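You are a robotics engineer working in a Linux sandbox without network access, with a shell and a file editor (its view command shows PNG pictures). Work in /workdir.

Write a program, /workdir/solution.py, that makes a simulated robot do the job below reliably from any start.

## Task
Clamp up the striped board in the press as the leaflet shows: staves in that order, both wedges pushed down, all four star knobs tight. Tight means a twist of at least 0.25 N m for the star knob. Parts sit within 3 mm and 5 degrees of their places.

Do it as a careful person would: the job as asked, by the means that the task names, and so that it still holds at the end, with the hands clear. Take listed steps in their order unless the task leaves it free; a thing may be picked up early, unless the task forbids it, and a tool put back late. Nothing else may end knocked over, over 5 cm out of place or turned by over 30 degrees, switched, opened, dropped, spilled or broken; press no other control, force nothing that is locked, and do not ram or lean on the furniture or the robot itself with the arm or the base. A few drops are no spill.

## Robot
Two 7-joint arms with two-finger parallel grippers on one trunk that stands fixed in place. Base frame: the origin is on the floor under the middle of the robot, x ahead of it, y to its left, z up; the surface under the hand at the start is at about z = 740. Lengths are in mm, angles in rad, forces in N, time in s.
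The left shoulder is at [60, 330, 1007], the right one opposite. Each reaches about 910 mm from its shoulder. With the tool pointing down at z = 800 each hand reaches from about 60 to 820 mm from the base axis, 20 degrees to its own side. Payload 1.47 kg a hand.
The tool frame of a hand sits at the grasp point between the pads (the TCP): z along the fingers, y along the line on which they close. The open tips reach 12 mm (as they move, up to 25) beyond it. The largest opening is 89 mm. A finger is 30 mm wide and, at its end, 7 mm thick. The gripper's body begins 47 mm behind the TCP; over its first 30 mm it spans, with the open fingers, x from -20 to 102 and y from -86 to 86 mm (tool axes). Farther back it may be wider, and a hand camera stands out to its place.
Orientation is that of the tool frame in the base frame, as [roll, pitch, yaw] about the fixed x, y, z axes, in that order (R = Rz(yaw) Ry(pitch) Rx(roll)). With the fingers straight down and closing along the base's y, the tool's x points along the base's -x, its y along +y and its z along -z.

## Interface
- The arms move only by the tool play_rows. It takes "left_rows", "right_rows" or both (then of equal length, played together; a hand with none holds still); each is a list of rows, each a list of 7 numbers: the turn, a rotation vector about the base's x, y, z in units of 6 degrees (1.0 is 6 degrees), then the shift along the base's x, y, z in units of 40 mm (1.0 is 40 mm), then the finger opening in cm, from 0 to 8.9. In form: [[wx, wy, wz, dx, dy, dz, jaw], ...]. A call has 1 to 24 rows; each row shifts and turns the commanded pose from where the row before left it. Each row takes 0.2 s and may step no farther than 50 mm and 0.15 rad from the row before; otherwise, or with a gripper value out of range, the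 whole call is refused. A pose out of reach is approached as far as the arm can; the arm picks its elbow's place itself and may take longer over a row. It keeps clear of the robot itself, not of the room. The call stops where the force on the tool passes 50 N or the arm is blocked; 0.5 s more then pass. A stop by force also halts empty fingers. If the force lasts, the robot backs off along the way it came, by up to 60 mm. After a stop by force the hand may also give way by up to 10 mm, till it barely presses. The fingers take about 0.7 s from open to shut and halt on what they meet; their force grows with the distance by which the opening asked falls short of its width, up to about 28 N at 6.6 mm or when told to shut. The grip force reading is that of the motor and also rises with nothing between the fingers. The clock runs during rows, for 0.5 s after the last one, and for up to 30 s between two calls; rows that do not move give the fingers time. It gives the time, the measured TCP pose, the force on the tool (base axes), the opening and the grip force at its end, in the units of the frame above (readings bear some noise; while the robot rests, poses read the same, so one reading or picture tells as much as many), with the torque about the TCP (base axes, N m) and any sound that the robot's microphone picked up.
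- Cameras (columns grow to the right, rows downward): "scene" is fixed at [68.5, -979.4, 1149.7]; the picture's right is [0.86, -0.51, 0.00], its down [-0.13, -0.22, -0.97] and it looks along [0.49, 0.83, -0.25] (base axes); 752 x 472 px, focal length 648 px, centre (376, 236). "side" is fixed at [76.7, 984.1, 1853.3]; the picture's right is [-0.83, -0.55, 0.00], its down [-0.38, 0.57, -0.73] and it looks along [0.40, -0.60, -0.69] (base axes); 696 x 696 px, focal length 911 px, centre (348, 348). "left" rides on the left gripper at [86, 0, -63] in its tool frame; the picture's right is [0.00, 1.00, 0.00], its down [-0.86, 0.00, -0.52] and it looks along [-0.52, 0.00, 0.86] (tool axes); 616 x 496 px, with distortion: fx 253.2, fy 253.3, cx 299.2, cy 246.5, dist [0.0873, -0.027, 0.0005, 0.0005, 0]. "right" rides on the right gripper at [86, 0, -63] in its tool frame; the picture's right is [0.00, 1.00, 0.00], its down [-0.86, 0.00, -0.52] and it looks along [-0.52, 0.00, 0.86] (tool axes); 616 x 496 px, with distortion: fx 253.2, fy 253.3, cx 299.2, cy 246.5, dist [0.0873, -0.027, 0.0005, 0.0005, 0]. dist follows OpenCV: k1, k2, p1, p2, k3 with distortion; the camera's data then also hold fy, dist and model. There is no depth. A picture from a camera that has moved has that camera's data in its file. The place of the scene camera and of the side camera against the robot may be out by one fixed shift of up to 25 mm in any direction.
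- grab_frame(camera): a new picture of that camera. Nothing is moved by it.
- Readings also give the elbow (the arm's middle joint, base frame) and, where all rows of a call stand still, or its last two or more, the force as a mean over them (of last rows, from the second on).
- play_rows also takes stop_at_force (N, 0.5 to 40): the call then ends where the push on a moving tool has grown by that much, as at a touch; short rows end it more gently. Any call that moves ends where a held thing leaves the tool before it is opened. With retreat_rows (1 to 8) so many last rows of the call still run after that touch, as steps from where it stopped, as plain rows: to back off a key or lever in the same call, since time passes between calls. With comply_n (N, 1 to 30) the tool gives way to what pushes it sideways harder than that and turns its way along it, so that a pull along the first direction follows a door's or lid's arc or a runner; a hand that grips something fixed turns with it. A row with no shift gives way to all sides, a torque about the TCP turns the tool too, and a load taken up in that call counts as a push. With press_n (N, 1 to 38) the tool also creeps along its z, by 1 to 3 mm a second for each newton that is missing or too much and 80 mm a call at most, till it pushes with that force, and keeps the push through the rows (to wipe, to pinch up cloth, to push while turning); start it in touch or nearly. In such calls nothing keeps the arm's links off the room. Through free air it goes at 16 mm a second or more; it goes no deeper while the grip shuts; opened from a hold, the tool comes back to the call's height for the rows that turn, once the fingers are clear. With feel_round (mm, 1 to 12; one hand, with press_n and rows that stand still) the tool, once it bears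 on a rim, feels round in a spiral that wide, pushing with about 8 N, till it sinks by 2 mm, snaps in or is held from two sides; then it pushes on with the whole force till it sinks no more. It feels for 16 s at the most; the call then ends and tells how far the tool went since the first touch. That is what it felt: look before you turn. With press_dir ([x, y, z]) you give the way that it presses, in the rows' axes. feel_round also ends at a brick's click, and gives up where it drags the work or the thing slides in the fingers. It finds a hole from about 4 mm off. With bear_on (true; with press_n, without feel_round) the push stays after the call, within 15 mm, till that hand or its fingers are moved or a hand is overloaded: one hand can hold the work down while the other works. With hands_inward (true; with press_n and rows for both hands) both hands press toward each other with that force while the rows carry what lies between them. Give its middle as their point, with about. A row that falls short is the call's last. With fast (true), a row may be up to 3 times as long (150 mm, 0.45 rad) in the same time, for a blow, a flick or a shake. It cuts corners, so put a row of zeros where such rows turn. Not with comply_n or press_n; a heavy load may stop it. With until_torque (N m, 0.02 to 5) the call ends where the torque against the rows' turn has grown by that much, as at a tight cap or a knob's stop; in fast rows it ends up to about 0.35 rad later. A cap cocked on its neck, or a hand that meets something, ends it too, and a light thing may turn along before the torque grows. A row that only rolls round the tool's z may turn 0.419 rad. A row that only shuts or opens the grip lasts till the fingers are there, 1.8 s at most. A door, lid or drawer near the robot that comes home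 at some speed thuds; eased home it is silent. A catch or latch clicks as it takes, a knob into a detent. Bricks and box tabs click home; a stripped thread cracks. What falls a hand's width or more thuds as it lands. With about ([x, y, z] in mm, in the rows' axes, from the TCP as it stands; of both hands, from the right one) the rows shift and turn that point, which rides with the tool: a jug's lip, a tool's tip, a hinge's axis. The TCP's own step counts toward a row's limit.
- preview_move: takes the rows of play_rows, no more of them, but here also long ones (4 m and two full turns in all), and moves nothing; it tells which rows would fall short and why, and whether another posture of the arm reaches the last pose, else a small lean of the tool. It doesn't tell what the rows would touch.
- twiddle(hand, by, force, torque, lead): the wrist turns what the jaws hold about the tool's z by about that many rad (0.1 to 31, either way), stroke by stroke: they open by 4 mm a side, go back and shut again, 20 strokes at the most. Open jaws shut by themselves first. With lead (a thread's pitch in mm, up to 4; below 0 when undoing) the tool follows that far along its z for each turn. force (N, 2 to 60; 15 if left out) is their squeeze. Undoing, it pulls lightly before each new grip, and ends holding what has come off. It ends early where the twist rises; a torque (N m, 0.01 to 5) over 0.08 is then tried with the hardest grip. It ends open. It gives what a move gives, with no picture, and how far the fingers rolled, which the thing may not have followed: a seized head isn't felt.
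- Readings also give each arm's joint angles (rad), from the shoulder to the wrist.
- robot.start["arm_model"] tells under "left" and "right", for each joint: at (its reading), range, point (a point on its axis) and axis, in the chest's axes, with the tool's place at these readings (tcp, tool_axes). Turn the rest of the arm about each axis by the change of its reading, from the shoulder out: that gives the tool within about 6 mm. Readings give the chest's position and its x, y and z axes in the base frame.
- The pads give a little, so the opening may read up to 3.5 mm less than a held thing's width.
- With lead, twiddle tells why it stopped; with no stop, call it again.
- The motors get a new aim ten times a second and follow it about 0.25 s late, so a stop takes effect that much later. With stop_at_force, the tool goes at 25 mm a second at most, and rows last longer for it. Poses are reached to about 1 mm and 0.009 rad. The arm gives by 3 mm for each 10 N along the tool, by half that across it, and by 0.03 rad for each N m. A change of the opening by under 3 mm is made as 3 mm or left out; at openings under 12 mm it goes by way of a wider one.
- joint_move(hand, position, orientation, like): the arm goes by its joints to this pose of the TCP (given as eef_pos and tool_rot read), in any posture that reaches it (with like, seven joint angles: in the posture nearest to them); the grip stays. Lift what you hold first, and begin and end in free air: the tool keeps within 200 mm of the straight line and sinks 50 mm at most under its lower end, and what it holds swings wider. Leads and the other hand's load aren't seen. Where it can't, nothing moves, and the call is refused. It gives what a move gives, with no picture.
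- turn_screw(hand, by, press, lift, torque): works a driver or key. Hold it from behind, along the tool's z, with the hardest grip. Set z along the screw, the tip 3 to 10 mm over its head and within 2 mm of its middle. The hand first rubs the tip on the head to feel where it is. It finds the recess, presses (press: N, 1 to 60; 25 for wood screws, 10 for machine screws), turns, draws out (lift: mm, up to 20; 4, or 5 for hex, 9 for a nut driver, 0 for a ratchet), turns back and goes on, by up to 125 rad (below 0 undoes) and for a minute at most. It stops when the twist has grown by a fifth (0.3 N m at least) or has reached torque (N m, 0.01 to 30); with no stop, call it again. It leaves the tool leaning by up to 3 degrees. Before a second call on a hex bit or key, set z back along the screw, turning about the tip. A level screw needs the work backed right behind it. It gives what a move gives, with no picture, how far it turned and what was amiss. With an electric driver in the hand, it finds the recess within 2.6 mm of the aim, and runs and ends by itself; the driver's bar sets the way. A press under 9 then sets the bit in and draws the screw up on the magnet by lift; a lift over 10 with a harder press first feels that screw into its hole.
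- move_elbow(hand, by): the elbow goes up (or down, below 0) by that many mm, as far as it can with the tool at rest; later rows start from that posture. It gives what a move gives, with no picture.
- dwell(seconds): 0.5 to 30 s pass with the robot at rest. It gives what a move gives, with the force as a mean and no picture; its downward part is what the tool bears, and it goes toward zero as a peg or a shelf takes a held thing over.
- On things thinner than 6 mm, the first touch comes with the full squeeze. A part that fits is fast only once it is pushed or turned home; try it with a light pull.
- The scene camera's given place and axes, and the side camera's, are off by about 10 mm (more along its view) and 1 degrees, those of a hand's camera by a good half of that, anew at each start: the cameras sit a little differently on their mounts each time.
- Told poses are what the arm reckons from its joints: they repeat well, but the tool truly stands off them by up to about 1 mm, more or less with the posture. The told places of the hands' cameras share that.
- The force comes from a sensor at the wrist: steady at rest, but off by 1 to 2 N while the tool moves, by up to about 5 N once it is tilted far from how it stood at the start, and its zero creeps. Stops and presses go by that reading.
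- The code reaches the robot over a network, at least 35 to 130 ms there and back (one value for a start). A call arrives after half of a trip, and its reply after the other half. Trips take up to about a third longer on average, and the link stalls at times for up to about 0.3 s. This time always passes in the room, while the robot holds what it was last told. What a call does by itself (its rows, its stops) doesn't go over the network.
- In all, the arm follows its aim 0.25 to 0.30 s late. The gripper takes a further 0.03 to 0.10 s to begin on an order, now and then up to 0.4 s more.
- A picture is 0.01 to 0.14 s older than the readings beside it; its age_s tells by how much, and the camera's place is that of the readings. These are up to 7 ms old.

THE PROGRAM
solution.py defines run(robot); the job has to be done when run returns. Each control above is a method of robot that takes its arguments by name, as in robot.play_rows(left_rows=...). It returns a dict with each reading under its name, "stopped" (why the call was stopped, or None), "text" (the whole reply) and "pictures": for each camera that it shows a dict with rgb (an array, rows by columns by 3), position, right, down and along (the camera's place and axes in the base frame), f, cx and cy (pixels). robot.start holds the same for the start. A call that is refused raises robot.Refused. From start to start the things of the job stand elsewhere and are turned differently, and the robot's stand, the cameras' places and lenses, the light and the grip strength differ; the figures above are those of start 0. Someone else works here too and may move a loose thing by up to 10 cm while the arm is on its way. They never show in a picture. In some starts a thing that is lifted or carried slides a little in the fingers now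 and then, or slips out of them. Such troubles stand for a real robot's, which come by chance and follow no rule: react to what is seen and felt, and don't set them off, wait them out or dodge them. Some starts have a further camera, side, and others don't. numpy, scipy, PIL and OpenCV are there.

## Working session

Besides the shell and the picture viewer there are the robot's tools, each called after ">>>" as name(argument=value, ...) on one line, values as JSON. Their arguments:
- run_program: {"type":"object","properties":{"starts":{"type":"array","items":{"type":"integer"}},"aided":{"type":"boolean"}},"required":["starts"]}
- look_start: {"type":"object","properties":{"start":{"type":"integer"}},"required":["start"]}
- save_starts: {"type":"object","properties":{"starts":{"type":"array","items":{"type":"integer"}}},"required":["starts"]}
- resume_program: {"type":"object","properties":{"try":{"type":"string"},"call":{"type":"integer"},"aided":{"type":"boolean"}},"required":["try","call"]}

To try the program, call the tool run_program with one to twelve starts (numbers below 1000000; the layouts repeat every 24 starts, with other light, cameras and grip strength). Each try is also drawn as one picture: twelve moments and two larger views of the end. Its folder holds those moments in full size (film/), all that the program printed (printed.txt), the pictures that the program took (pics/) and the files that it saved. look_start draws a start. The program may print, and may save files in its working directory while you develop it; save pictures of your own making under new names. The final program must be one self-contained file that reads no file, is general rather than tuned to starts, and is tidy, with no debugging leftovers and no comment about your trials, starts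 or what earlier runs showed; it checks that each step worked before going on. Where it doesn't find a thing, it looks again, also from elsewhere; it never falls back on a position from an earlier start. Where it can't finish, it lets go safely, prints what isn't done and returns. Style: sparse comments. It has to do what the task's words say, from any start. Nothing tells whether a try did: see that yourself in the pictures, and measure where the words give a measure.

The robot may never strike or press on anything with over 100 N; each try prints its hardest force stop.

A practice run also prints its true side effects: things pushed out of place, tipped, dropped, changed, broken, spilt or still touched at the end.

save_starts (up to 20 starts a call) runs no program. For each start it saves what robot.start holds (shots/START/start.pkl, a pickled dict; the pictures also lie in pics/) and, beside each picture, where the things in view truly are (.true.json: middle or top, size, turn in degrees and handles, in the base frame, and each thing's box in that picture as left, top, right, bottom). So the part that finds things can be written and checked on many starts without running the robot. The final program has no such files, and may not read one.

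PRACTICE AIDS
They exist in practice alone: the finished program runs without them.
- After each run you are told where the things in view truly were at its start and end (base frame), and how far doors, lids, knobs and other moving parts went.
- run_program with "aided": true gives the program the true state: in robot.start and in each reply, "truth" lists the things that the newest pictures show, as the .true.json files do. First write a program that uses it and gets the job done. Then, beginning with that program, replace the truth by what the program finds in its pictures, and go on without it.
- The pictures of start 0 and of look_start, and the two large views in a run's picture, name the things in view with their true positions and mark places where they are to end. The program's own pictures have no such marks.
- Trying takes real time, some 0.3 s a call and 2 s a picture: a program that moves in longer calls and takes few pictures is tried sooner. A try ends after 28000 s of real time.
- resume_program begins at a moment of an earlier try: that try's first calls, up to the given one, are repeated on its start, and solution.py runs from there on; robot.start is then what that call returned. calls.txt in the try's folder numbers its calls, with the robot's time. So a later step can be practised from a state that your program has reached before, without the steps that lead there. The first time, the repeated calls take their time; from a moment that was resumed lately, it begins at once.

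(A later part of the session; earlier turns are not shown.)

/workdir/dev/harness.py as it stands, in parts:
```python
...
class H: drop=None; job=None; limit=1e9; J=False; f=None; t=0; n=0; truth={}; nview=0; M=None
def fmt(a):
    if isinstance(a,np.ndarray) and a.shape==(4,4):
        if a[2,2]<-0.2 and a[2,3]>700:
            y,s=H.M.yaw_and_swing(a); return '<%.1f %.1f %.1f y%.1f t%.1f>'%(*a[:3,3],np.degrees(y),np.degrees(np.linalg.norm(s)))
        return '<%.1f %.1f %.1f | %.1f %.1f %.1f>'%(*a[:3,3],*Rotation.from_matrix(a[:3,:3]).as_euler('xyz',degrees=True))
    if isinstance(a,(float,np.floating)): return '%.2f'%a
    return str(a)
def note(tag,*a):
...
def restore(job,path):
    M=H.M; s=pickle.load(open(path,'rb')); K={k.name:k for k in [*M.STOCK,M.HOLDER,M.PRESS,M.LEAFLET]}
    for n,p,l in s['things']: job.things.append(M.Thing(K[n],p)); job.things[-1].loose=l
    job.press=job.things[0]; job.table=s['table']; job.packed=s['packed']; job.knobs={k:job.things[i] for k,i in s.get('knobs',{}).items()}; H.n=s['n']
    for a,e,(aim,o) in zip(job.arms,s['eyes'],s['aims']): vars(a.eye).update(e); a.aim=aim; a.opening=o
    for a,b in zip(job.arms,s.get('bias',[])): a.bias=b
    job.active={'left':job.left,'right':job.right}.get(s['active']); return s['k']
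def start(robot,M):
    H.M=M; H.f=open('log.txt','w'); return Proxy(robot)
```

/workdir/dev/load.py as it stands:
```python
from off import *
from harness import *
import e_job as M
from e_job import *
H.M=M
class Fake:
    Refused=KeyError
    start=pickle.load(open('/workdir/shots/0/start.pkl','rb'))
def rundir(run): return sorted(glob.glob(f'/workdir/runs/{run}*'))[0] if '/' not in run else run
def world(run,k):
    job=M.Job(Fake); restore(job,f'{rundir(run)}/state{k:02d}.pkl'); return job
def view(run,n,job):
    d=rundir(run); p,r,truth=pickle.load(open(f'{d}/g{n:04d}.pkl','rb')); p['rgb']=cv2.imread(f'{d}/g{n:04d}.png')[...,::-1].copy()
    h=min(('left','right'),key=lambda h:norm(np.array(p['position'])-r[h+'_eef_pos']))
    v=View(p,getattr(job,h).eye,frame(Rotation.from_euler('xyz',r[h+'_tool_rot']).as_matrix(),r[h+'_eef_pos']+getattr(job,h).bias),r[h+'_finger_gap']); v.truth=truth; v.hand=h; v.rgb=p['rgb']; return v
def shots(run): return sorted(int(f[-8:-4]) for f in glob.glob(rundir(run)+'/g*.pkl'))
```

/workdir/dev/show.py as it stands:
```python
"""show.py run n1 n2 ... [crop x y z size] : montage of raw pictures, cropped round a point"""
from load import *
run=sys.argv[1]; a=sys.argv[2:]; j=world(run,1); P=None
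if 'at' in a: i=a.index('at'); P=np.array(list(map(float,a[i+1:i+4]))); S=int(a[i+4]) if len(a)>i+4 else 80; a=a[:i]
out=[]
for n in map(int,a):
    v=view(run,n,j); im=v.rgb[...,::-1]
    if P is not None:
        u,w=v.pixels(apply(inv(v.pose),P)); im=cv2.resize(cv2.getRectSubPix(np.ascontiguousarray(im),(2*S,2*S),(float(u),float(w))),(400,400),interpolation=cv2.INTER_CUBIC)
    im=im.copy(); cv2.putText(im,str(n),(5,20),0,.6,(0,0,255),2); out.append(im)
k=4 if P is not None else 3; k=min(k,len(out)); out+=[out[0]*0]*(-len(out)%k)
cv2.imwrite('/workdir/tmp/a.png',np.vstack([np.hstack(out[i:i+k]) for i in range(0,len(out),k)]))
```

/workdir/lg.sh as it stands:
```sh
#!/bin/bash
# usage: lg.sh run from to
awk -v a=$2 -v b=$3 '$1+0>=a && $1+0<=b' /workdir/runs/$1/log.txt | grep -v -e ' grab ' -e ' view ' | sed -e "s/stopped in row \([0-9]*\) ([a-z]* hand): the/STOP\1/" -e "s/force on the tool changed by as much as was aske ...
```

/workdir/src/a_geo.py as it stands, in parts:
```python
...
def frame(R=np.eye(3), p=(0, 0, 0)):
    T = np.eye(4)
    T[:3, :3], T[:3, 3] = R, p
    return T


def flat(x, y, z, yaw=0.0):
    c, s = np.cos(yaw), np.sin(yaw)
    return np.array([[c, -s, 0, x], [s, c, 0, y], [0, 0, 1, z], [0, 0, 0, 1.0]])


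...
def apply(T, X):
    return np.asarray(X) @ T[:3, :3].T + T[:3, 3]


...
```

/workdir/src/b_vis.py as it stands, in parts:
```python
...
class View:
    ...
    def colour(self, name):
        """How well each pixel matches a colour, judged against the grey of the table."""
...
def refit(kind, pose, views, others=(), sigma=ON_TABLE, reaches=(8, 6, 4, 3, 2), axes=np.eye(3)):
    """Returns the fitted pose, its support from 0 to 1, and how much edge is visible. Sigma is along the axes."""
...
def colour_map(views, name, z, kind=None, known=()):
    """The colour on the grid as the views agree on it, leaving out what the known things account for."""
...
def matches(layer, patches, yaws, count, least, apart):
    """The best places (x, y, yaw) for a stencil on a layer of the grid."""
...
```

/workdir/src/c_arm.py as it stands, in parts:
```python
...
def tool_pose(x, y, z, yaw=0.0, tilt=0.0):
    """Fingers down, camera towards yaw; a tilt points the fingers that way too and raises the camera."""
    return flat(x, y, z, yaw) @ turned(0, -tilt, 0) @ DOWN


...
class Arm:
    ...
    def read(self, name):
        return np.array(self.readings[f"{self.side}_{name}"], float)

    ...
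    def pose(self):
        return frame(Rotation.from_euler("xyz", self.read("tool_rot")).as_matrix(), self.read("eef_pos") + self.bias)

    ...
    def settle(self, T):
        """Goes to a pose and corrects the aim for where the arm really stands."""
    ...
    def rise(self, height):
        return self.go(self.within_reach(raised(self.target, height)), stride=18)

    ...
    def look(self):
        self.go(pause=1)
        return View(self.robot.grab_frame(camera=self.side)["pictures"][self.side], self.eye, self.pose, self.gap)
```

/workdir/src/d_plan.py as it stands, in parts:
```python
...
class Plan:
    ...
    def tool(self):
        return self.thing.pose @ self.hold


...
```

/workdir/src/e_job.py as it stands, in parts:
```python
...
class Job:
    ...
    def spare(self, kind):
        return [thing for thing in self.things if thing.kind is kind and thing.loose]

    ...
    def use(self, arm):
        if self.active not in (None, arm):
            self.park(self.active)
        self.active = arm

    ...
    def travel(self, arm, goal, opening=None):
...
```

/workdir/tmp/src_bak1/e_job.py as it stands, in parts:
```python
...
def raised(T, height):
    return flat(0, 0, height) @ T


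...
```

View /workdir/tmp/a.png

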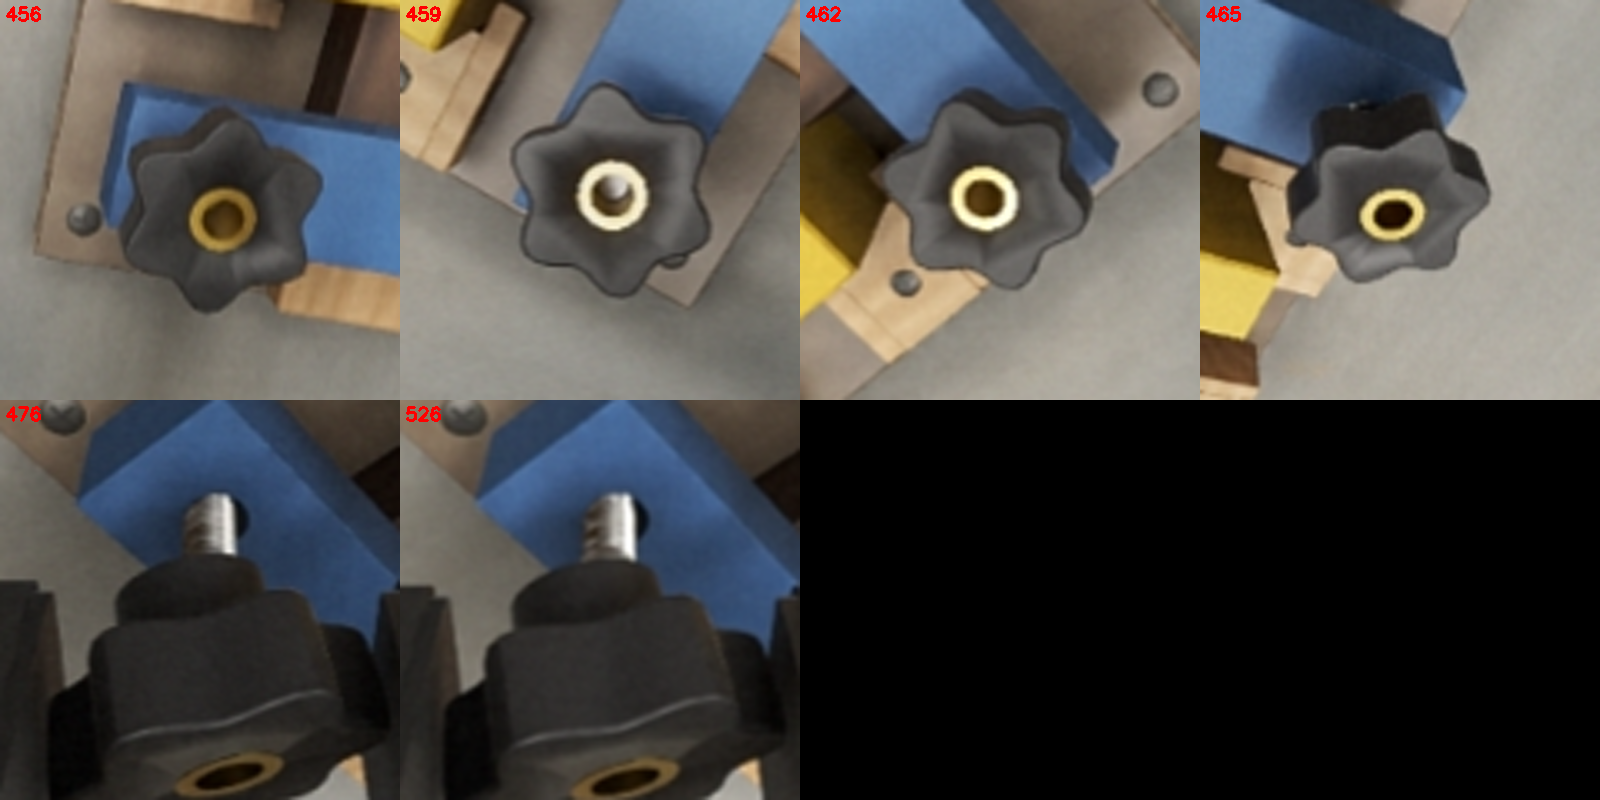

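```bash
cd /workdir; for r in 130 134 140; do echo == $r; n=$(grep -m1 'STEP 19' runs/019_start$r/log.txt | awk '{print $1}'); ./lg.sh 019_start$r $n 1400 | grep -e STEP -e TROUBLE -e dropped -e located -e ' plan' -e found | cut -c1-170 | head -22; done
```

```text
== 130
 512 755.6 STEP 19 put on a front knob
 512 755.6 plan right knob True -0.57 <690.3 -396.3 771.0 | 0.0 0.0 29.3> <690.3 -396.3 788.2 y89.3 t0.0> 58.00 <548.7 95.5 828.0 | 0.0 0.0 -0.0>
 524 772.4 TROUBLE the knob slipped out
 524 772.4 STEP 19 put on a front knob
 524 772.4 dropped knob <576.8 -383.9 841.8 | -0.1 -0.2 29.6>
 534 783.5 located knob 0.51 <586.4 -237.0 756.1 y-97.1 t40.7>
 534 783.5 found knob 0.80 <630.6 -388.3 771.0 | 0.0 0.0 29.5> 0.59
 534 783.5 plan right knob True -0.57 <630.6 -388.3 771.0 | 0.0 0.0 29.5> <630.6 -388.3 788.2 y49.5 t0.0> 58.00 <548.7 95.5 828.0 | 0.0 0.0 -0.0>
 537 792.3 found knob 0.45 <595.0 -236.5 751.0 | 0.0 0.0 41.8> 0.58
 559 820.8 STEP 21 put on a back knob
 559 820.8 plan left knob True 3.41 <595.0 -236.5 751.0 | 0.0 0.0 41.8> <591.7 -232.8 771.9 y-48.2 t20.0> 58.00 <744.7 95.5 828.0 | 0.0 0.0 -0.0>
 566 836.8 dropped knob <595.0 -236.5 751.0 | 0.0 0.0 41.8>
 577 857.2 located knob 0.43 <584.5 -227.3 758.8 y-161.1 t0.0>
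 587 873.0 found knob 0.48 <585.3 -224.0 751.0 | 0.0 0.0 2.7> 0.40
 587 873.0 plan left knob True 2.89 <585.3 -224.0 751.0 | 0.0 0.0 2.7> <582.4 -220.9 771.4 y-47.3 t16.0> 58.00 <744.7 95.5 828.0 | 0.0 0.0 -0.0>
 592 885.5 dropped knob <585.3 -224.0 751.0 | 0.0 0.0 2.7>
 603 905.5 located knob 0.54 <584.3 -223.7 760.5 y-41.2 t43.3>
 634 968.9 located knob 0.55 <584.4 -224.0 761.1 y-41.0 t43.6>
 634 968.9 found knob 0.46 <584.7 -222.0 751.0 | 0.0 0.0 20.0> 0.23
 634 968.9 plan left knob True 2.68 <584.7 -222.0 751.0 | 0.0 0.0 20.0> <582.0 -218.7 771.4 y-50.0 t16.0> 58.00 <744.7 95.5 828.0 | 0.0 0.0 -0.0>
 639 983.1 dropped knob <584.7 -222.0 751.0 | 0.0 0.0 20.0>
 654 1014.3 located knob 0.37 <584.8 -227.9 759.5 y138.6 t0.0>
== 134
 673 1018.5 STEP 19 put on a front knob
 673 1018.5 plan left knob True 0.20 <460.0 90.0 751.0 | 0.0 0.0 157.7> <460.0 90.0 768.2 y-92.3 t0.0> 58.00 <598.5 195.5 828.0 | 0.0 0.0 0.4>
 688 1044.5 TROUBLE the knob slipped out
 688 1044.5 STEP 19 put on a front knob
 688 1044.5 dropped knob <476.2 102.5 841.6 | -0.4 -0.1 -178.4>
 698 1056.0 located knob 0.62 <466.3 95.3 762.4 y60.1 t0.0>
 698 1056.0 plan right knob False 6.15 <466.3 95.3 762.4 y60.1 t0.0> <461.4 103.8 782.2 y120.1 t20.0> 58.00 <460.0 60.0 759.2 | -90.0 90.0 0.0>
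 703 1073.2 found knob 0.59 <465.5 96.0 751.0 | 0.0 0.0 -2.5> 0.13
 703 1073.2 dropped knob <466.3 95.3 762.4 y60.1 t0.0>
 712 1084.2 located knob 0.33 <455.3 -4.0 763.4 y-22.0 t64.4>
 712 1084.2 plan left knob True 0.20 <465.5 96.0 751.0 | 0.0 0.0 -2.5> <465.5 96.0 768.2 y57.5 t0.0> 58.00 <598.5 195.5 828.0 | 0.0 0.0 0.4>
 716 1098.2 found knob 0.48 <457.5 13.3 751.0 | 0.0 0.0 19.0> 0.24
 775 1167.3 STEP 21 put on a back knob
 775 1167.3 plan left knob True 1.79 <457.5 13.3 751.0 | 0.0 0.0 19.0> <455.3 9.7 771.4 y59.0 t16.0> 58.00 <794.5 196.7 828.0 | 0.0 0.0 0.4>
 778 1171.6 dropped knob <457.5 13.3 751.0 | 0.0 0.0 19.0>
 788 1183.3 located knob 0.49 <457.1 1.4 754.3 | 86.9 18.9 -177.9>
 798 1202.1 found knob 0.53 <455.0 8.1 751.0 | 0.0 0.0 19.2> 0.47
 798 1202.1 plan left knob True 1.79 <455.0 8.1 751.0 | 0.0 0.0 19.2> <456.5 12.1 771.4 y-110.8 t16.0> 58.00 <794.5 196.7 828.0 | 0.0 0.0 0.4>
 801 1208.4 dropped knob <455.0 8.1 751.0 | 0.0 0.0 19.2>
 811 1219.5 located knob 0.52 <456.0 10.0 757.0 | 89.1 19.6 0.9>
 821 1236.1 found knob 0.49 <457.0 8.5 751.0 | 0.0 0.0 1.8> 0.43
 821 1236.1 plan left knob True 1.79 <457.0 8.5 751.0 | 0.0 0.0 1.8> <459.6 11.9 771.4 y-128.2 t16.0> 58.00 <794.5 196.7 828.0 | 0.0 0.0 0.4>
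== 140
 608 942.7 STEP 19 put on a front knob
 608 942.7 plan left knob True 0.23 <431.0 60.1 751.0 | 0.0 0.0 -71.2> <431.0 60.1 768.2 y58.8 t0.0> 58.00 <550.2 194.8 828.0 | 0.0 0.0 -0.2>
 621 968.9 TROUBLE the knob slipped out
 621 968.9 STEP 19 put on a front knob
 621 968.9 dropped knob <550.3 194.5 841.5 | -0.1 -0.2 -29.9>
 631 981.1 located knob 0.22 <555.2 231.2 771.5 y-141.5 t73.0>
 631 981.1 plan left knob True -0.57 <401.7 150.6 751.0 | 0.0 0.0 40.3> <401.7 150.6 768.2 y70.3 t0.0> 58.00 <550.2 194.8 828.0 | 0.0 0.0 -0.2>
 666 1029.5 STEP 21 put on a back knob
 685 1058.2 found knob 0.65 <260.3 279.9 751.0 | 0.0 0.0 -0.8> 0.59
 685 1058.2 plan left knob True 2.05 <260.3 279.9 751.0 | 0.0 0.0 -0.8> <262.5 282.4 770.8 y-130.8 t12.0> 58.00 <746.2 194.3 828.0 | 0.0 0.0 -0.2>
 690 1071.0 dropped knob <260.3 279.9 751.0 | 0.0 0.0 -0.8>
 701 1084.6 located knob 0.00 <170.8 311.1 764.0 | -13.7 41.6 160.4>
 701 1084.6 found knob 0.46 <258.5 271.2 751.0 | 0.0 0.0 4.6> 0.31
 701 1084.6 plan left knob True 1.36 <258.5 271.2 751.0 | 0.0 0.0 4.6> <260.9 273.5 770.8 y-135.4 t12.0> 58.00 <746.2 194.3 828.0 | 0.0 0.0 -0.2>
 706 1097.2 dropped knob <258.5 271.2 751.0 | 0.0 0.0 4.6>
 717 1111.1 located knob 0.20 <154.9 289.0 750.5 y90.2 t41.9>
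 737 1142.2 found knob 0.64 <260.0 280.2 751.0 | 0.0 0.0 -2.4> 0.58
 737 1142.2 plan left knob True 2.14 <260.0 280.2 751.0 | 0.0 0.0 -2.4> <262.2 282.7 770.8 y-132.4 t12.0> 58.00 <746.2 194.3 828.0 | 0.0 0.0 -0.2>
 742 1155.1 dropped knob <260.0 280.2 751.0 | 0.0 0.0 -2.4>
 753 1169.1 located knob 0.00 <162.9 350.4 756.6 | 44.4 -5.8 -81.0>
 753 1169.1 found knob 0.45 <267.7 275.1 751.0 | 0.0 0.0 4.0> 0.48
 753 1169.1 plan left knob True 1.03 <267.7 275.1 751.0 | 0.0 0.0 4.0> <269.1 276.5 770.0 y-136.0 t8.0> 58.00 <746.2 194.3 828.0 | 0.0 0.0 -0.2>
```

```bash
cd /workdir/dev; for r in 130 134 140; do grep grab ../runs/019_start$r/log.txt | awk '{printf "%s ",$1}' | tr ' ' '\n' | awk -v r=$r '(r==130&&$1>524&&$1<605)||(r==134&&$1>688&&$1<812)||(r==140&&$1>620&&$1<720){printf "%s ",$1}'; echo; done; python show.py 019_start130 570 573 577 592 at 585 -231 754 40; cp ../tmp/a.png ../tmp/b1.png;  python show.py 019_start134 782 785 788 801 at 455 -1 758 40; cp ../tmp/a.png ../tmp/b2.png;  python show.py 019_start140 690 695 698 701 at 261 278 758 40 2>&1 | tail -1; cp ../tmp/a.png ../tmp/b3.png
```

```text
528 531 534 537 547 559 566 571 574 577 580 584 587 592 597 600 603 
692 695 698 703 706 709 712 716 726 775 778 782 785 788 791 795 798 801 805 808 811 
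625 628 631 635 647 666 669 672 675 679 682 685 690 695 698 701 706 711 714 717 Traceback (most recent call last):
  File "/workdir/dev/show.py", line 7, in <module>
    v=view(run,n,j); im=v.rgb[...,::-1]
  File "/workdir/dev/load.py", line 13, in view
    d=rundir(run); p,r,truth=pickle.load(open(f'{d}/g{n:04d}.pkl','rb')); p['rgb']=cv2.imread(f'{d}/g{n:04d}.png')[...,::-1].copy()
                                         ~~~~^^^^^^^^^^^^^^^^^^^^^^^^^^
FileNotFoundError: [Errno 2] No such file or directory: '/workdir/runs/019_start130/g0570.pkl'
```

```bash
cd /workdir/dev; python show.py 019_start130 571 574 577 592 at 585 -231 754 40; cp ../tmp/a.png ../tmp/b1.png; python -c "
import cv2,numpy as np
cv2.imwrite('/workdir/tmp/a.png',np.vstack([cv2.imread(f'/workdir/tmp/b{i}.png') for i in (1,2,3)]))"
```

```text
(no output)
```

View /workdir/tmp/a.png

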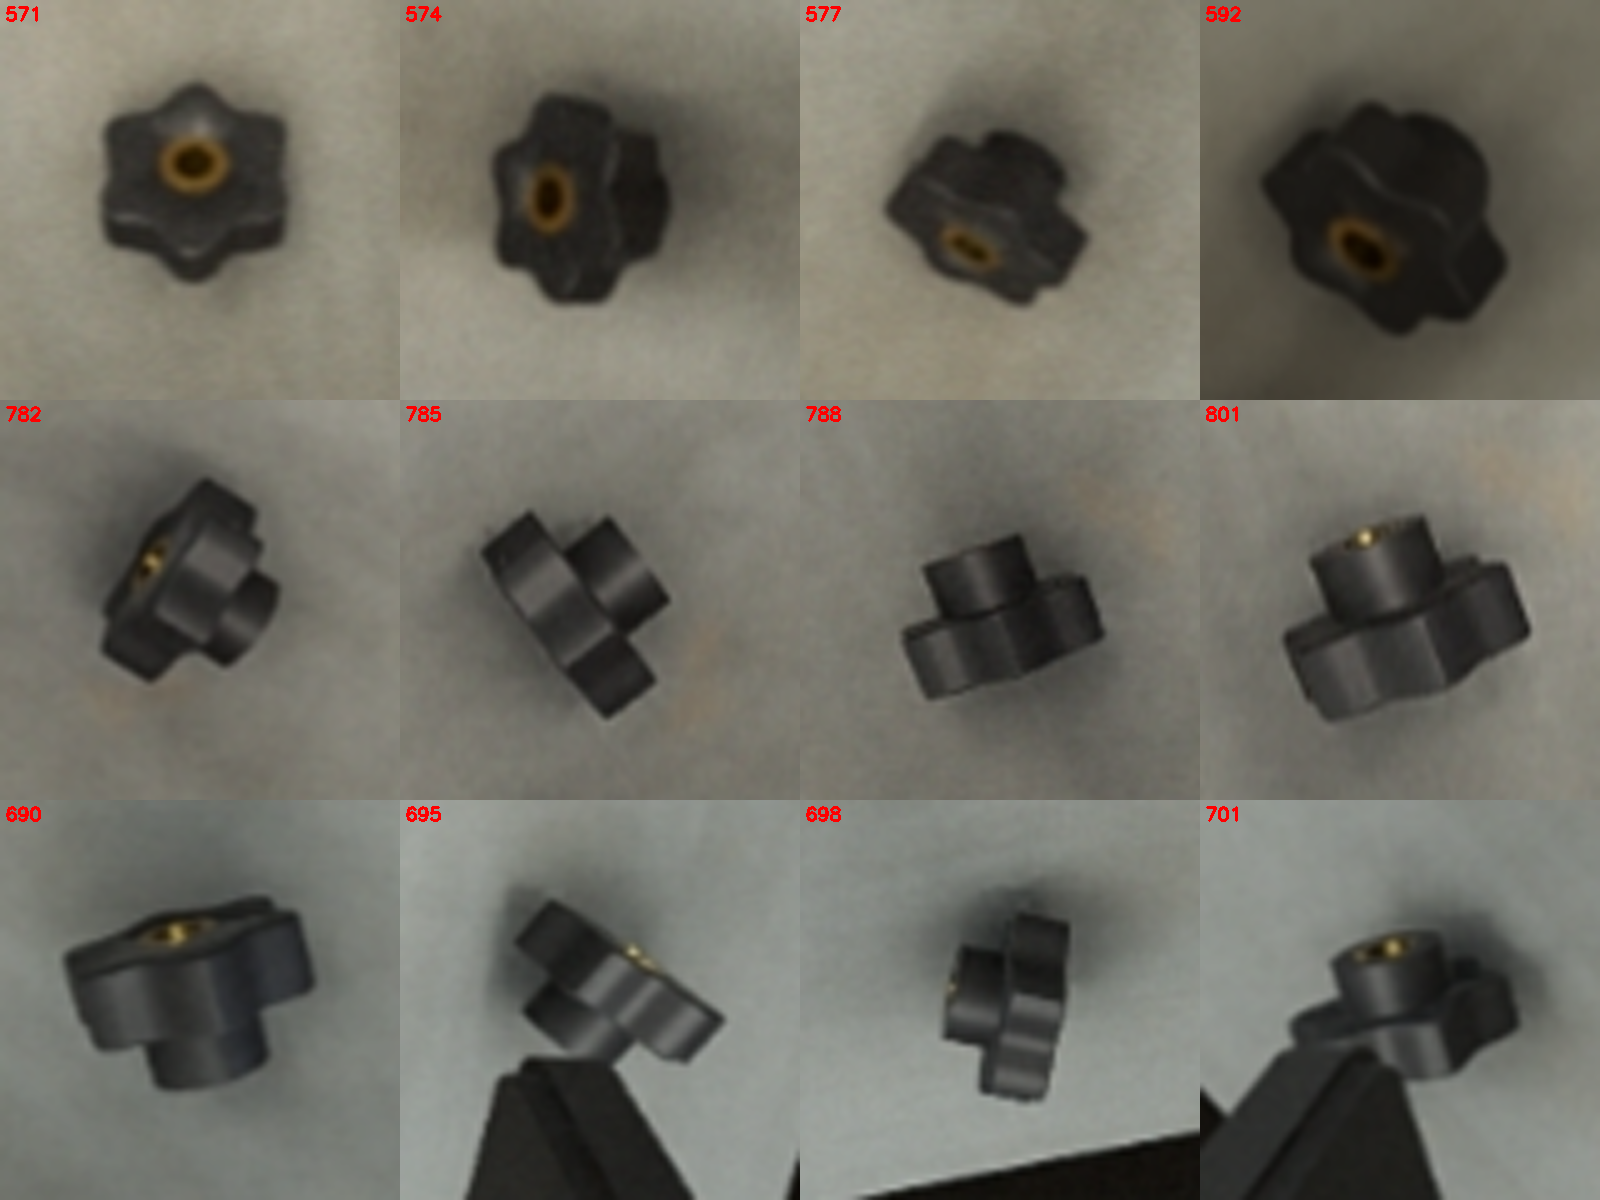

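```bash
cd /workdir; ctx(){ n=$(grep -m1 "TROUBLE.*$2" runs/019_start$1/log.txt | awk '{print $1}'); echo "== $1 $2"; ./lg.sh 019_start$1 $((n-$3)) $((n+$4)) | grep -v -e travel | cut -c1-${5:-175} | head -${6:-14}; }; ctx 136 "not found" 22 0 150 12; ctx 130 "fell short" 4 0 190; ctx 134 "came down" 20 0 140 40 | grep -v ' \. '; ctx 129 "into its slot" 28 0 140 60 | grep -v -e ' \. ' -e settle
```

```text
== 136 not found
 15 26.5 . l 1 <610.2 48.8 899.9 y80.2 t15.0> F [ 0.3 -0.4 0.4] T 0.03 0.04 0.01 g 88.8 J0.9,0.7,-0.5,1.3,0.0,1.3,1.9 
 16 26.5 press <730.3 49.5 740.0 | 0.0 0.0 0.0> 0.93 <-0.9 0.7 -9.8 | 0.1 0.1 0.2>
 17 31.3 . l 19 <410.2 611.0 1000.3 y34.5 t0.2> F [ 0. -0.3 -0.3] T 0.04 0.01 0.01 g 88.8 J0.7,-0.3,-1.2,2.0,-0.3,1.2,0.2 
 18 32.6 . r 0 <402.6 -228.0 1044.6 y180.0 t0.0> F [ 0.1 0.1 -0.2] T -0.01 0.03 -0.01 g 88.8 J0.8,-0.5,-0.4,2.2,-0.2,1.4,-2.7 {'hand': 'right', 'by': 
 19 38.0 . r 24 <400.3 -340.6 1045.1 y14.4 t13.9> F [-0.1 -0.3 -0.3] T 0.05 -0.01 0.00 g 88.8 J0.0,-0.7,-0.1,2.5,-0.0,1.1,-0.2 
 20 39.4 . r 4 <400.0 -350.5 990.7 y-0.1 t14.8> F [-0.1 -0.3 -0.2] T 0.05 -0.02 0.00 g 88.8 J-0.0,-0.7,-0.0,2.6,-0.0,0.9,-0.1 
 21 40.2 . r 1 <400.0 -350.4 990.8 y0.0 t14.8> F [ 0. -0.2 -0.2] T 0.03 -0.01 0.00 g 88.8 J-0.0,-0.7,-0.0,2.6,-0.0,0.9,-0.1 
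 23 43.1 . r 11 <720.4 -330.7 989.7 y-0.0 t30.0> F [-0.4 -0.4 0.1] T 0.05 -0.05 0.02 g 88.8 J0.0,0.3,-0.0,1.8,0.0,0.5,-0.0 
 24 43.9 . r 1 <720.3 -330.6 989.9 y-0.0 t30.1> F [-0.5 -0.3 0.1] T 0.04 -0.05 0.01 g 88.8 J0.0,0.3,-0.0,1.8,0.0,0.5,-0.0 
 26 47.2 . r 13 <450.5 0.2 990.5 y0.3 t20.1> F [-0.1 -0.5 0.1] T 0.08 -0.01 0.02 g 88.8 J0.5,-0.1,0.3,2.1,-0.3,0.8,1.0 
 27 48.0 . r 1 <451.0 -0.3 990.4 y0.2 t20.1> F [-0.2 -0.5 -0.1] T 0.08 -0.03 0.02 g 88.8 J0.5,-0.1,0.3,2.1,-0.3,0.8,1.0 
 29 51.0 . r 9 <589.9 217.8 1010.9 y0.2 t30.1> F [-0.2 -0.5 -0.2] T 0.06 -0.03 0.03 g 88.8 J0.8,0.9,0.3,0.7,-0.7,1.3,1.1 
== 130 fell short
 325 480.2 . r 0 <559.0 43.9 872.8 y0.2 t45.0> F [ 0.5 0.1 -0.1] T -0.02 0.05 0.02 g 36.1 J0.7,0.7,0.3,1.6,1.8,-0.8,-1.3 {'hand': 'right', 'by': 300} 
 326 482.0 . r 9 <566.1 43.3 871.9 y0.1 t19.3> F [ 0.9 -0.3 0.1] T 0.02 0.10 0.00 g 0.0 J0.6,1.2,0.7,0.5,2.2,-1.3,-2.2 right hand out of reach, approached as far as the arm can: row 6 (row 6
 327 483.1 . r 3 <565.5 42.6 871.3 y0.1 t18.7> F [ 0.5 0. -0.3] T 0.01 0.05 0.02 g 0.0 J0.6,1.2,0.9,0.5,2.1,-1.4,-2.2 right hand out of reach, approached as far as the arm can: row 1 (row 1:
 328 484.2 . r 22 <564.0 41.9 884.1 y0.3 t18.7> F [ 0.7 -0.3 -0.2] T 0.04 0.09 0.02 g 88.9 J0.6,1.3,1.1,0.5,1.9,-1.4,-2.2 right hand out of reach, approached as far as the arm can: row 1 (ro
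 329 488.9 . r 0 <409.5 -609.8 999.9 y-34.6 t0.1> F [ 0.7 -0.3 -0.2] T 0.03 0.11 0.00 g 88.9 J-0.6,-0.1,-0.0,2.0,0.0,1.2,-0.1 {'hand': 'right', 'position': [409.81044226014603, -609.64247496
 329 488.9 TROUBLE the hand fell short
 329 488.9 STEP 10 push the wedges down
== 134 came down
 191 295.3 hold 0.69 <0.6 0.1 0.0 | 0.0 -0.0 -0.2> 0.79 <0.5 -0.1 -2.2 | -0.0 0.6 -0.3> slid
 191 295.3 local press 0.64 338.21 <-0.1 0.6 0.0 | 0.0 0.0 0.5>
 192 296.5 settle [-0.3 0.4 -0.5] [-0.1 0.4 0.4]
 193 299.6 lower [0.1 0.5 4.3]
 195 302.0 settle [-0. 0.3 -0. ] [ 0. -0.3 -0.4]
 196 304.1 lower [-0. -0.3 4.8]
 198 305.7 settle [ 0.1 -0.1 0.5] [-0.1 -0. -0.4]
 199 307.9 lower [-0.1 0.6 4.4]
 203 312.2 settle [-0.7 -0. -0.2] [0.1 0.7 0.2]
 204 313.9 lower [-0.4 -0.9 10.4]
 208 317.4 settle [0.4 1.7 0.4] [-0.2 0.1 0.2]
 209 318.6 lower [ 0.8 1.9 15.3]
 210 319.8 TROUBLE the stave came down on something
 210 319.8 STEP 5 lay stave 5 (padauk)
== 129 into its slot
 404 610.1 hold 0.00 <0.0 0.0 0.0 | -0.0 0.0 -0.0> 0.52 <8.5 0.5 5.3 | 0.1 -5.1 0.0> slid
 404 610.1 local press 0.86 196.27 <-0.5 -0.4 0.0 | 0.0 0.0 -0.1>
 407 612.5 hold 0.49 <0.7 -0.1 -0.0 | -0.0 -0.0 -0.0> 0.57 <5.4 -0.3 -1.5 | 0.0 -8.4 -0.0> 
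 407 612.5 local press 0.82 202.95 <-0.3 -0.2 0.0 | 0.0 0.0 -0.1>
 410 618.6 felt <-1.1 0.1 0.0 | 0.0 0.0 -0.1>
 414 623.7 lower [ 0.4 0.1 12.2]
 417 626.9 lower [ 0.7 0.5 13.4]
 422 632.1 lower [ 0.7 0.8 11.8]
 426 636.3 lower [ 0.4 0.1 13.4]
 430 640.3 lower [ 0.3 0.2 13.8]
 431 641.3 TROUBLE the wedge did not go into its slot
 431 641.3 STEP 9 set a wedge
```

```bash
cd /workdir/dev; grep -e grab -e TROUBLE -e ' press ' ../runs/019_start136/log.txt | head -28 | awk '{printf "%s%s ",$1,($3=="."? "":$3)}'; cat > t_136.py <<'E'
from load import *
r='019_start136'; j=world(r,1); e=j.right.eye; print(e.grey); j.right.eye=Eye()
V=[view(r,n,j) for n in shots(r)[5:11]]
for k in (3,4,6):
    views=V[:k]; layer=colour_map(views,'pine',TABLE+33); print(j.right.eye.grey)
    for x,y,yaw in matches(layer,PRESS_STENCIL,rad(np.arange(-40,41,5)),3,0.1,(20,20)):
        p,s,a=refit(PRESS, flat(x, y, TABLE, yaw), views, sigma=(15, 15, 6, 1, 1, 5), reaches=(10, 8, 6, 4, 3, 2)); print(k,x,y,yaw,fmt(p),s,a)
cv2.imwrite('../tmp/a.png',np.hstack([np.vstack([v.rgb[...,::-1],np.dstack([v.colour('pine')*255]*3)]) for v in V[:3]]))
E
python t_136.py
```

```text
0STEP 4 7 10 13 16 16press 22 25 28 31 34 37 37TROUBLE 37STEP 42 46 49 52 55 55press 59 62 65 68 71 74 74press [ 0.  -0.   5.4]
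[ 0.  -0.   5.4]
3 775.0 -227.5 -0.3490658503988659 <777.8 -230.3 741.8 | 0.2 -0.1 -20.6> 0.18156864207935758 605.1113244691389
3 750.0 -260.0 -0.6981317007977318 <750.5 -259.5 737.6 | -0.3 -0.2 -40.1> 0.2072019041687461 674.1764937626933
3 740.0 -200.0 0.0 <738.0 -195.3 738.8 | -0.2 0.3 1.2> 0.21286289652090887 741.9278482010008
[ 0.  -0.   5.4]
4 750.0 -260.0 -0.6981317007977318 <748.5 -260.6 741.0 | 0.1 -0.1 -39.7> 0.2112298494592536 832.8942740371982
4 740.0 -202.5 0.0 <739.4 -200.5 744.5 | 0.3 -0.7 0.4> 0.20735542102011031 901.5860637020239
4 882.5 -570.0 0.2617993877991494 <878.5 -571.9 739.5 | 0.0 -0.1 15.1> 0.10313713748471119 277.0447593049205
[ 0.  -0.   5.4]
6 882.5 -570.0 0.2617993877991494 <880.2 -572.5 741.8 | -0.1 -0.0 14.4> 0.10700617722616078 377.0640558030633
6 897.5 -710.0 0.0 <892.4 -709.4 741.9 | -0.1 -0.0 -0.1> 0.24522776300442814 166.31474380248116
6 897.5 -690.0 0.0 <893.5 -688.1 739.6 | -0.1 -0.1 -0.1> 0.14323681979033234 197.16320514965656[ WARN:0@1.451] global loadsave.cpp:1063 imwrite_ Unsupported depth image for selected encoder is fallbacked to CV_8U.
```

View /workdir/tmp/a.png

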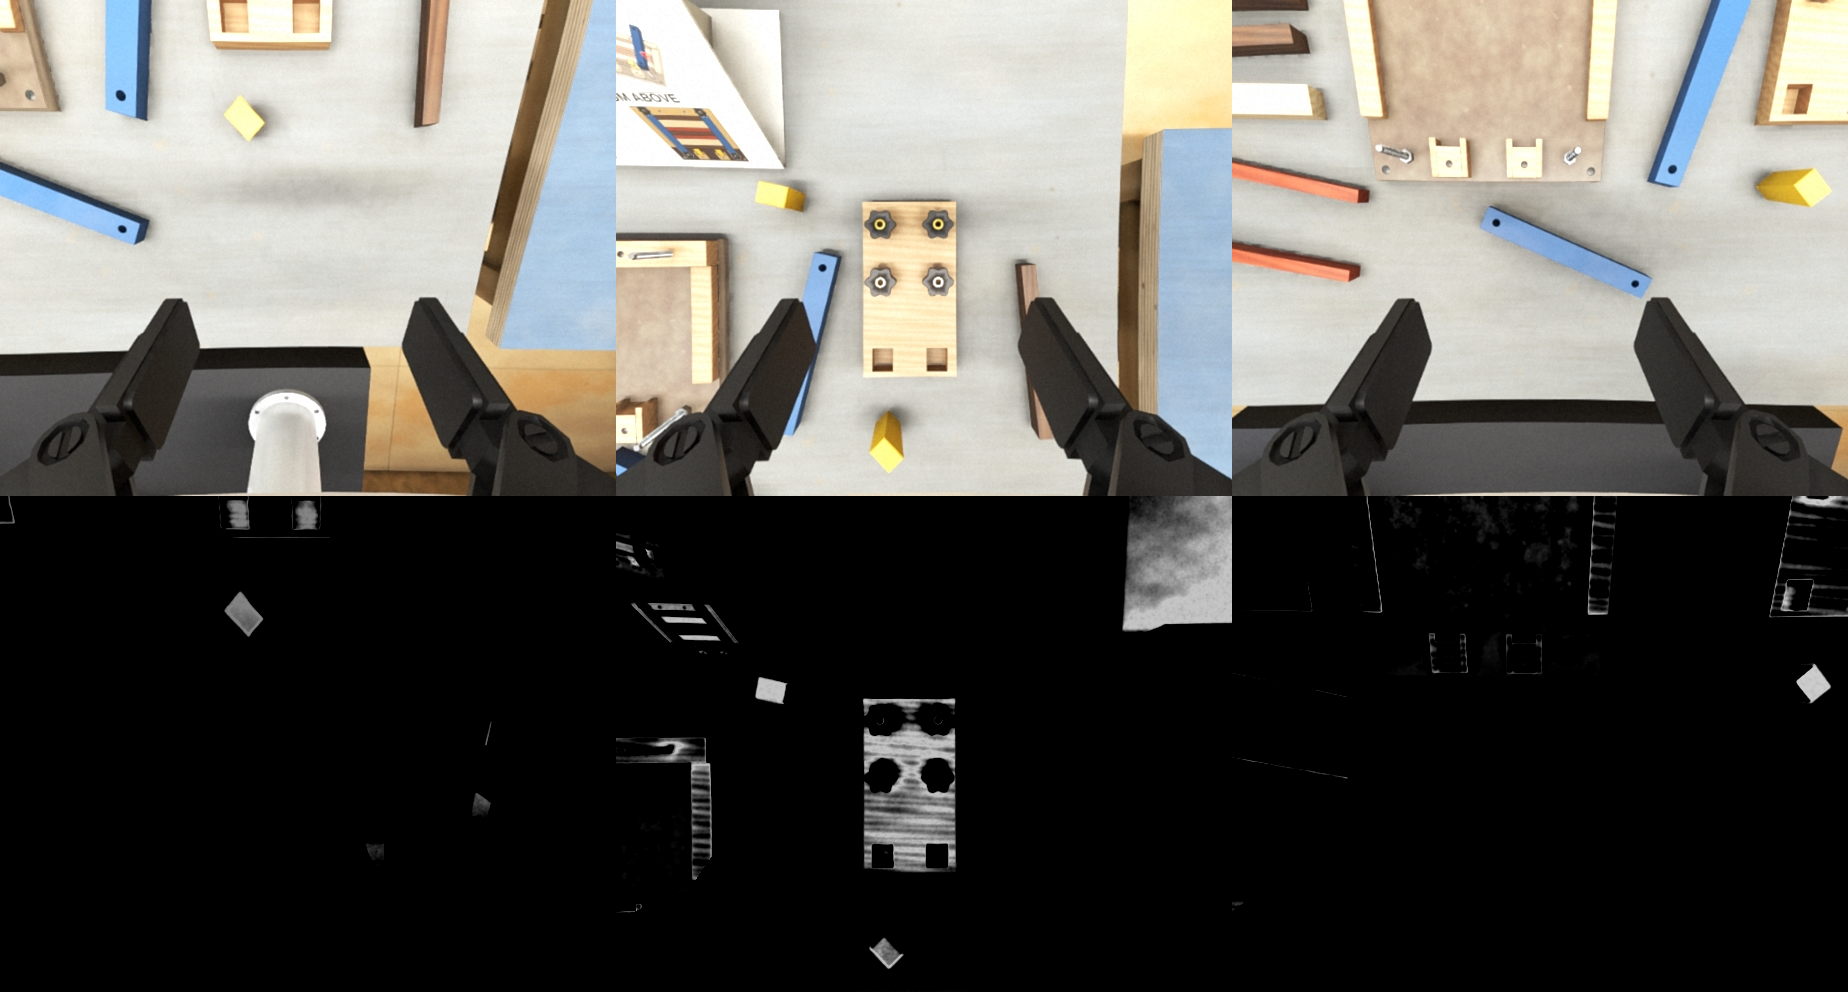

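>>> save_starts(starts=[200,201,202,203,204,205,206,207,208,209,210,211,212,213,214,215,216,217,218,219])

```text
shots/200: start.pkl, pics/000_scene.true.json, pics/000_right.true.json, pics/000_left.true.json, pics/000_side.true.json
shots/201: start.pkl, pics/000_scene.true.json, pics/000_right.true.json, pics/000_left.true.json, pics/000_side.true.json
shots/202: start.pkl, pics/000_scene.true.json, pics/000_right.true.json, pics/000_left.true.json, pics/000_side.true.json
shots/203: start.pkl, pics/000_scene.true.json, pics/000_right.true.json, pics/000_left.true.json, pics/000_side.true.json
shots/204: start.pkl, pics/000_scene.true.json, pics/000_right.true.json, pics/000_left.true.json, pics/000_side.true.json
shots/205: start.pkl, pics/000_scene.true.json, pics/000_right.true.json, pics/000_left.true.json, pics/000_side.true.json
shots/206: start.pkl, pics/000_scene.true.json, pics/000_right.true.json, pics/000_left.true.json, pics/000_side.true.json
shots/207: start.pkl, pics/000_scene.true.json, pics/000_right.true.json, pics/000_left.true.json, pics/000_side.true.json
shots/208: start.pkl, pics/000_scene.true.json, pics/000_right.true.json, pics/000_left.true.json, pics/000_side.true.json
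shots/209: start.pkl, pics/000_scene.true.json, pics/000_right.true.json, pics/000_left.true.json, pics/000_side.true.json
shots/210: start.pkl, pics/000_scene.true.json, pics/000_right.true.json, pics/000_left.true.json, pics/000_side.true.json
shots/211: start.pkl, pics/000_scene.true.json, pics/000_right.true.json, pics/000_left.true.json, pics/000_side.true.json
shots/212: start.pkl, pics/000_scene.true.json, pics/000_right.true.json, pics/000_left.true.json, pics/000_side.true.json
shots/213: start.pkl, pics/000_scene.true.json, pics/000_right.true.json, pics/000_left.true.json, pics/000_side.true.json
shots/214: start.pkl, pics/000_scene.true.json, pics/000_right.true.json, pics/000_left.true.json, pics/000_side.true.json
shots/215: start.pkl, pics/000_scene.true.json, pics/000_right.true.json, pics/000_left.true.json, pics/000_side.true.json
shots/216: start.pkl, pics/000_scene.true.json, pics/000_right.true.json, pics/000_left.true.json, pics/000_side.true.json
shots/217: start.pkl, pics/000_scene.true.json, pics/000_right.true.json, pics/000_left.true.json, pics/000_side.true.json
shots/218: start.pkl, pics/000_scene.true.json, pics/000_right.true.json, pics/000_left.true.json, pics/000_side.true.json
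shots/219: start.pkl, pics/000_scene.true.json, pics/000_right.true.json, pics/000_left.true.json, pics/000_side.true.json
```

```bash
cd /workdir/dev; cat > t_exp.py <<'E'
from load import *
rows=[]
for d in sorted(glob.glob('/workdir/runs/01[1679]*')):
    run=os.path.basename(d)
    if not os.path.exists(d+'/state01.pkl'): continue
    j=world(run,1)
    for a in j.arms:
        g=a.eye.grey; rows.append((np.exp(g[2])-6,g[0],g[1],run[4:],a.side[0]))
rows.sort(); print(len(rows)); print(' '.join('%s%s:%.0f(%.2f,%.2f)'%(r[3][5:],r[4],r[0],r[1],r[2]) for r in rows[:8]+rows[-12:]))
print(np.percentile([r[1] for r in rows],[0,10,50,90,100]),np.percentile([r[2] for r in rows],[0,10,50,90,100]))
r='019_start136'; j=world(r,1)
print([(n,view(r,n,j).hand[0],int(np.median(view(r,n,j).rgb[:300].max(2)))) for n in shots(r)[:34]])
E
python t_exp.py
```

```text
52
5l:130(0.06,-0.13) 65l:134(-0.01,-0.09) 134r:134(0.03,-0.08) 134l:143(0.02,-0.08) 53l:144(0.02,-0.09) 58r:147(0.01,-0.00) 58r:147(0.01,-0.00) 63l:150(-0.01,-0.03) 123r:178(-0.02,-0.02) 123l:180(-0.06,0.01) 21l:180(0.11,-0.14) 133r:181(-0.03,-0.02) 129l:184(0.06,-0.10) 137r:189(0.03,-0.07) 133l:190(-0.01,-0.05) 2r:194(-0.01,-0.02) 48r:198(-0.01,-0.02) 129r:198(0.08,-0.10) 53r:205(-0.01,-0.07) 136r:226(0.00,-0.03)
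[-0.1 -0.   0.   0.1  0.1] [-0.1 -0.1 -0.1 -0.   0. ]
[(4, 'l', 176), (7, 'l', 187), (10, 'l', 185), (13, 'l', 167), (16, 'l', 172), (22, 'r', 226), (25, 'r', 224), (28, 'r', 216), (31, 'r', 236), (34, 'r', 231), (37, 'r', 216), (42, 'l', 176), (46, 'l', 176), (49, 'l', 182), (52, 'l', 174), (55, 'l', 173), (59, 'r', 213), (62, 'r', 234), (65, 'r', 211), (68, 'r', 228), (71, 'r', 214), (74, 'r', 238), (79, 'l', 162), (90, 'l', 159), (106, 'l', 156), (110, 'l', 168), (120, 'l', 180), (135, 'l', 166), (139, 'l', 172), (150, 'l', 168), (164, 'l', 180), (168, 'l', 175), (179, 'l', 172), (194, 'l', 176)]
```

```bash
cd /workdir; cat > solution.py <<'E'
import sys; sys.path[:0]=['/workdir/src','/workdir/dev']
from harness import *
import e_job as M
from e_job import *
def run(robot):
    job=H.job=M.Job(start(robot,M)); restore(job,'/workdir/runs/019_start137/state12.pkl')
    bar=job.spare(BAR)[0]; arm=job.right
    def drag(thing,offset,shift,tilt,force,yaw=0):
        tilt=rad(tilt); tip=24.5
        low=tip*np.cos(tilt)+15*np.sin(tilt); front=(tip*np.sin(tilt)-15*np.cos(tilt))*(tilt>0)
        p=apply(thing.pose,(offset,0,11)); tool=flat(*p,rad(yaw))@tool_pose(-front,0,low,0,tilt)
        job.use(arm); job.travel(arm,raised(tool,40),0); arm.settle(raised(tool,15))
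        arm.go(raised(tool,-10),stride=2.5,stop_at_force=force); note('down',arm.pose[:3,3]-tool[:3,3],arm.read('contact_force'))
        arm.go(raised(arm.target,-force*0.3)); note('pressing',arm.read('contact_force'))
        for k in range(3):
            arm.go(frame(p=np.array(shift)/3)@arm.target,stride=5); note('drag',arm.read('contact_force'))
        arm.rise(70); before=thing.pose; thing.pose=frame(p=shift)@thing.pose; arm.go(opening=89,pause=3); arm.look()
        note('truth',[(t['centre'],t['yaw']) for t in H.truth if 'bar' in t['name']],'expected',thing.pose)
    drag(bar,0,(0,-30,0),0,6)
    drag(bar,0,(-60,0,0),45,6)
    drag(bar,-70,(-60,-15,0),25,4)
E
```

```text
(no output)
```

>>> resume_program(try="019_start137", call=434, aided=true)

```text
start 137: the program ran to its end; ended at 684 s after 37 calls; force stops 0; side effects: none; picture: runs/021_start137/film.png
truly, at the start (base frame, mm): walnut stave middle [692.0, 441.0, 751.0], turned -89.0 degrees; ash stave middle [843.0, 421.0, 751.0], turned -59.0 degrees; padauk stave middle [430.0, 203.0, 751.0], turned 177.0 degrees; walnut stave middle [409.0, 412.0, 751.0], turned -166.0 degrees; padauk stave middle [392.0, 298.0, 751.0], turned -17.0 degrees; ash stave middle [635.0, 373.0, 751.0], turned -95.0 degrees; walnut stave middle [384.0, -159.0, 751.0], turned 87.0 degrees; yellow wedge middle [392.0, 25.0, 765.0], turned -69.0 degrees; blue clamping bar middle [710.0, -108.0, 751.0], turned -85.0 degrees; yellow wedge middle [483.0, -27.0, 765.0], turned -146.0 degrees; blue clamping bar middle [748.0, -456.0, 751.0], turned 69.0 degrees; star knob middle [724.0, -260.0, 771.0], turned -104.0 degrees; star knob middle [707.0, -328.0, 771.0], turned -104.0 degrees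; star knob middle [792.0, -277.0, 771.0], turned -104.0 degrees; star knob middle [775.0, -345.0, 771.0], turned -104.0 degrees
truly, at the end (base frame, mm): walnut stave middle [721.0, 50.0, 769.0], turned 90.0 degrees; ash stave middle [617.0, 50.0, 769.0], turned 90.0 degrees; padauk stave middle [674.0, 49.0, 769.0], turned 90.0 degrees; walnut stave middle [657.0, 49.0, 769.0], turned -90.0 degrees; padauk stave middle [640.0, 49.0, 769.0], turned -90.0 degrees; ash stave middle [697.0, 49.0, 769.0], turned -90.0 degrees; walnut stave middle [593.0, 50.0, 769.0], turned 90.0 degrees; yellow wedge middle [568.0, 92.0, 783.0], turned -90.0 degrees; blue clamping bar middle [599.0, -145.0, 751.0], turned -83.0 degrees; yellow wedge middle [568.0, 7.0, 783.0], turned -90.0 degrees; blue clamping bar middle [648.0, -45.0, 791.0], turned 90.0 degrees; star knob middle [724.0, -260.0, 771.0], turned -104.0 degrees; star knob middle [707.0, -328.0, 771.0], turned -104.0 degrees; star knob middle [792.0, -277.0, 771.0], turned -104.0 degrees; star knob middle [775.0, -345.0, 771.0], turned -104.0 degrees; knob holder middle [703.0, -291.0, 755.0], turned -104.0 degrees
```

```bash
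cd /workdir; grep -e down -e pressing -e drag -e truth runs/021_start137/log.txt | cut -c1-170
```

```text
 437  642.8 down [ 0.1 -0.2 -0.4] [-0.2  0.1  0. ]
 438  643.6 pressing [-0.8 -0.3  2.2]
 439  644.5 drag [0.8 1.2 1.6]
 440  645.7 drag [0.2 2.2 2.3]
 441  646.7 drag [0.5 1.9 2.1]
 445  650.6 truth [([711.0, -133.0, 751.0], -83.0), ([648.0, -45.0, 791.0], 90.0)] expected <709.9 -139.2 751.0 | 0.0 0.0 4.8>
 451  659.8 down [ 0.4 -0.1 -0.7] [-0.1  0.  -1.2]
 452  660.5 pressing [-1.1 -0.5  1.1]
 453  661.9 drag [1.2 0.  1. ]
 454  663.3 drag [1.3 0.2 1.7]
 455  664.7 drag [2.1 0.7 1.2]
 459  668.8 truth [([653.0, -132.0, 751.0], -83.0), ([648.0, -45.0, 791.0], 90.0)] expected <649.9 -139.2 751.0 | 0.0 0.0 4.8>
 463  674.8 down [ 0.4  0.5 -0.4] [ 0.3  0.3 -1.3]
 464  675.6 pressing [-0.1  0.   0.8]
 465  677.2 drag [1.8 0.7 0.9]
 466  678.8 drag [1. 1. 2.]
 467  680.3 drag [0.5 1.3 2. ]
 471  684.3 truth [([599.0, -145.0, 751.0], -83.0), ([648.0, -45.0, 791.0], 90.0)] expected <589.9 -154.2 751.0 | 0.0 0.0 4.8>
```

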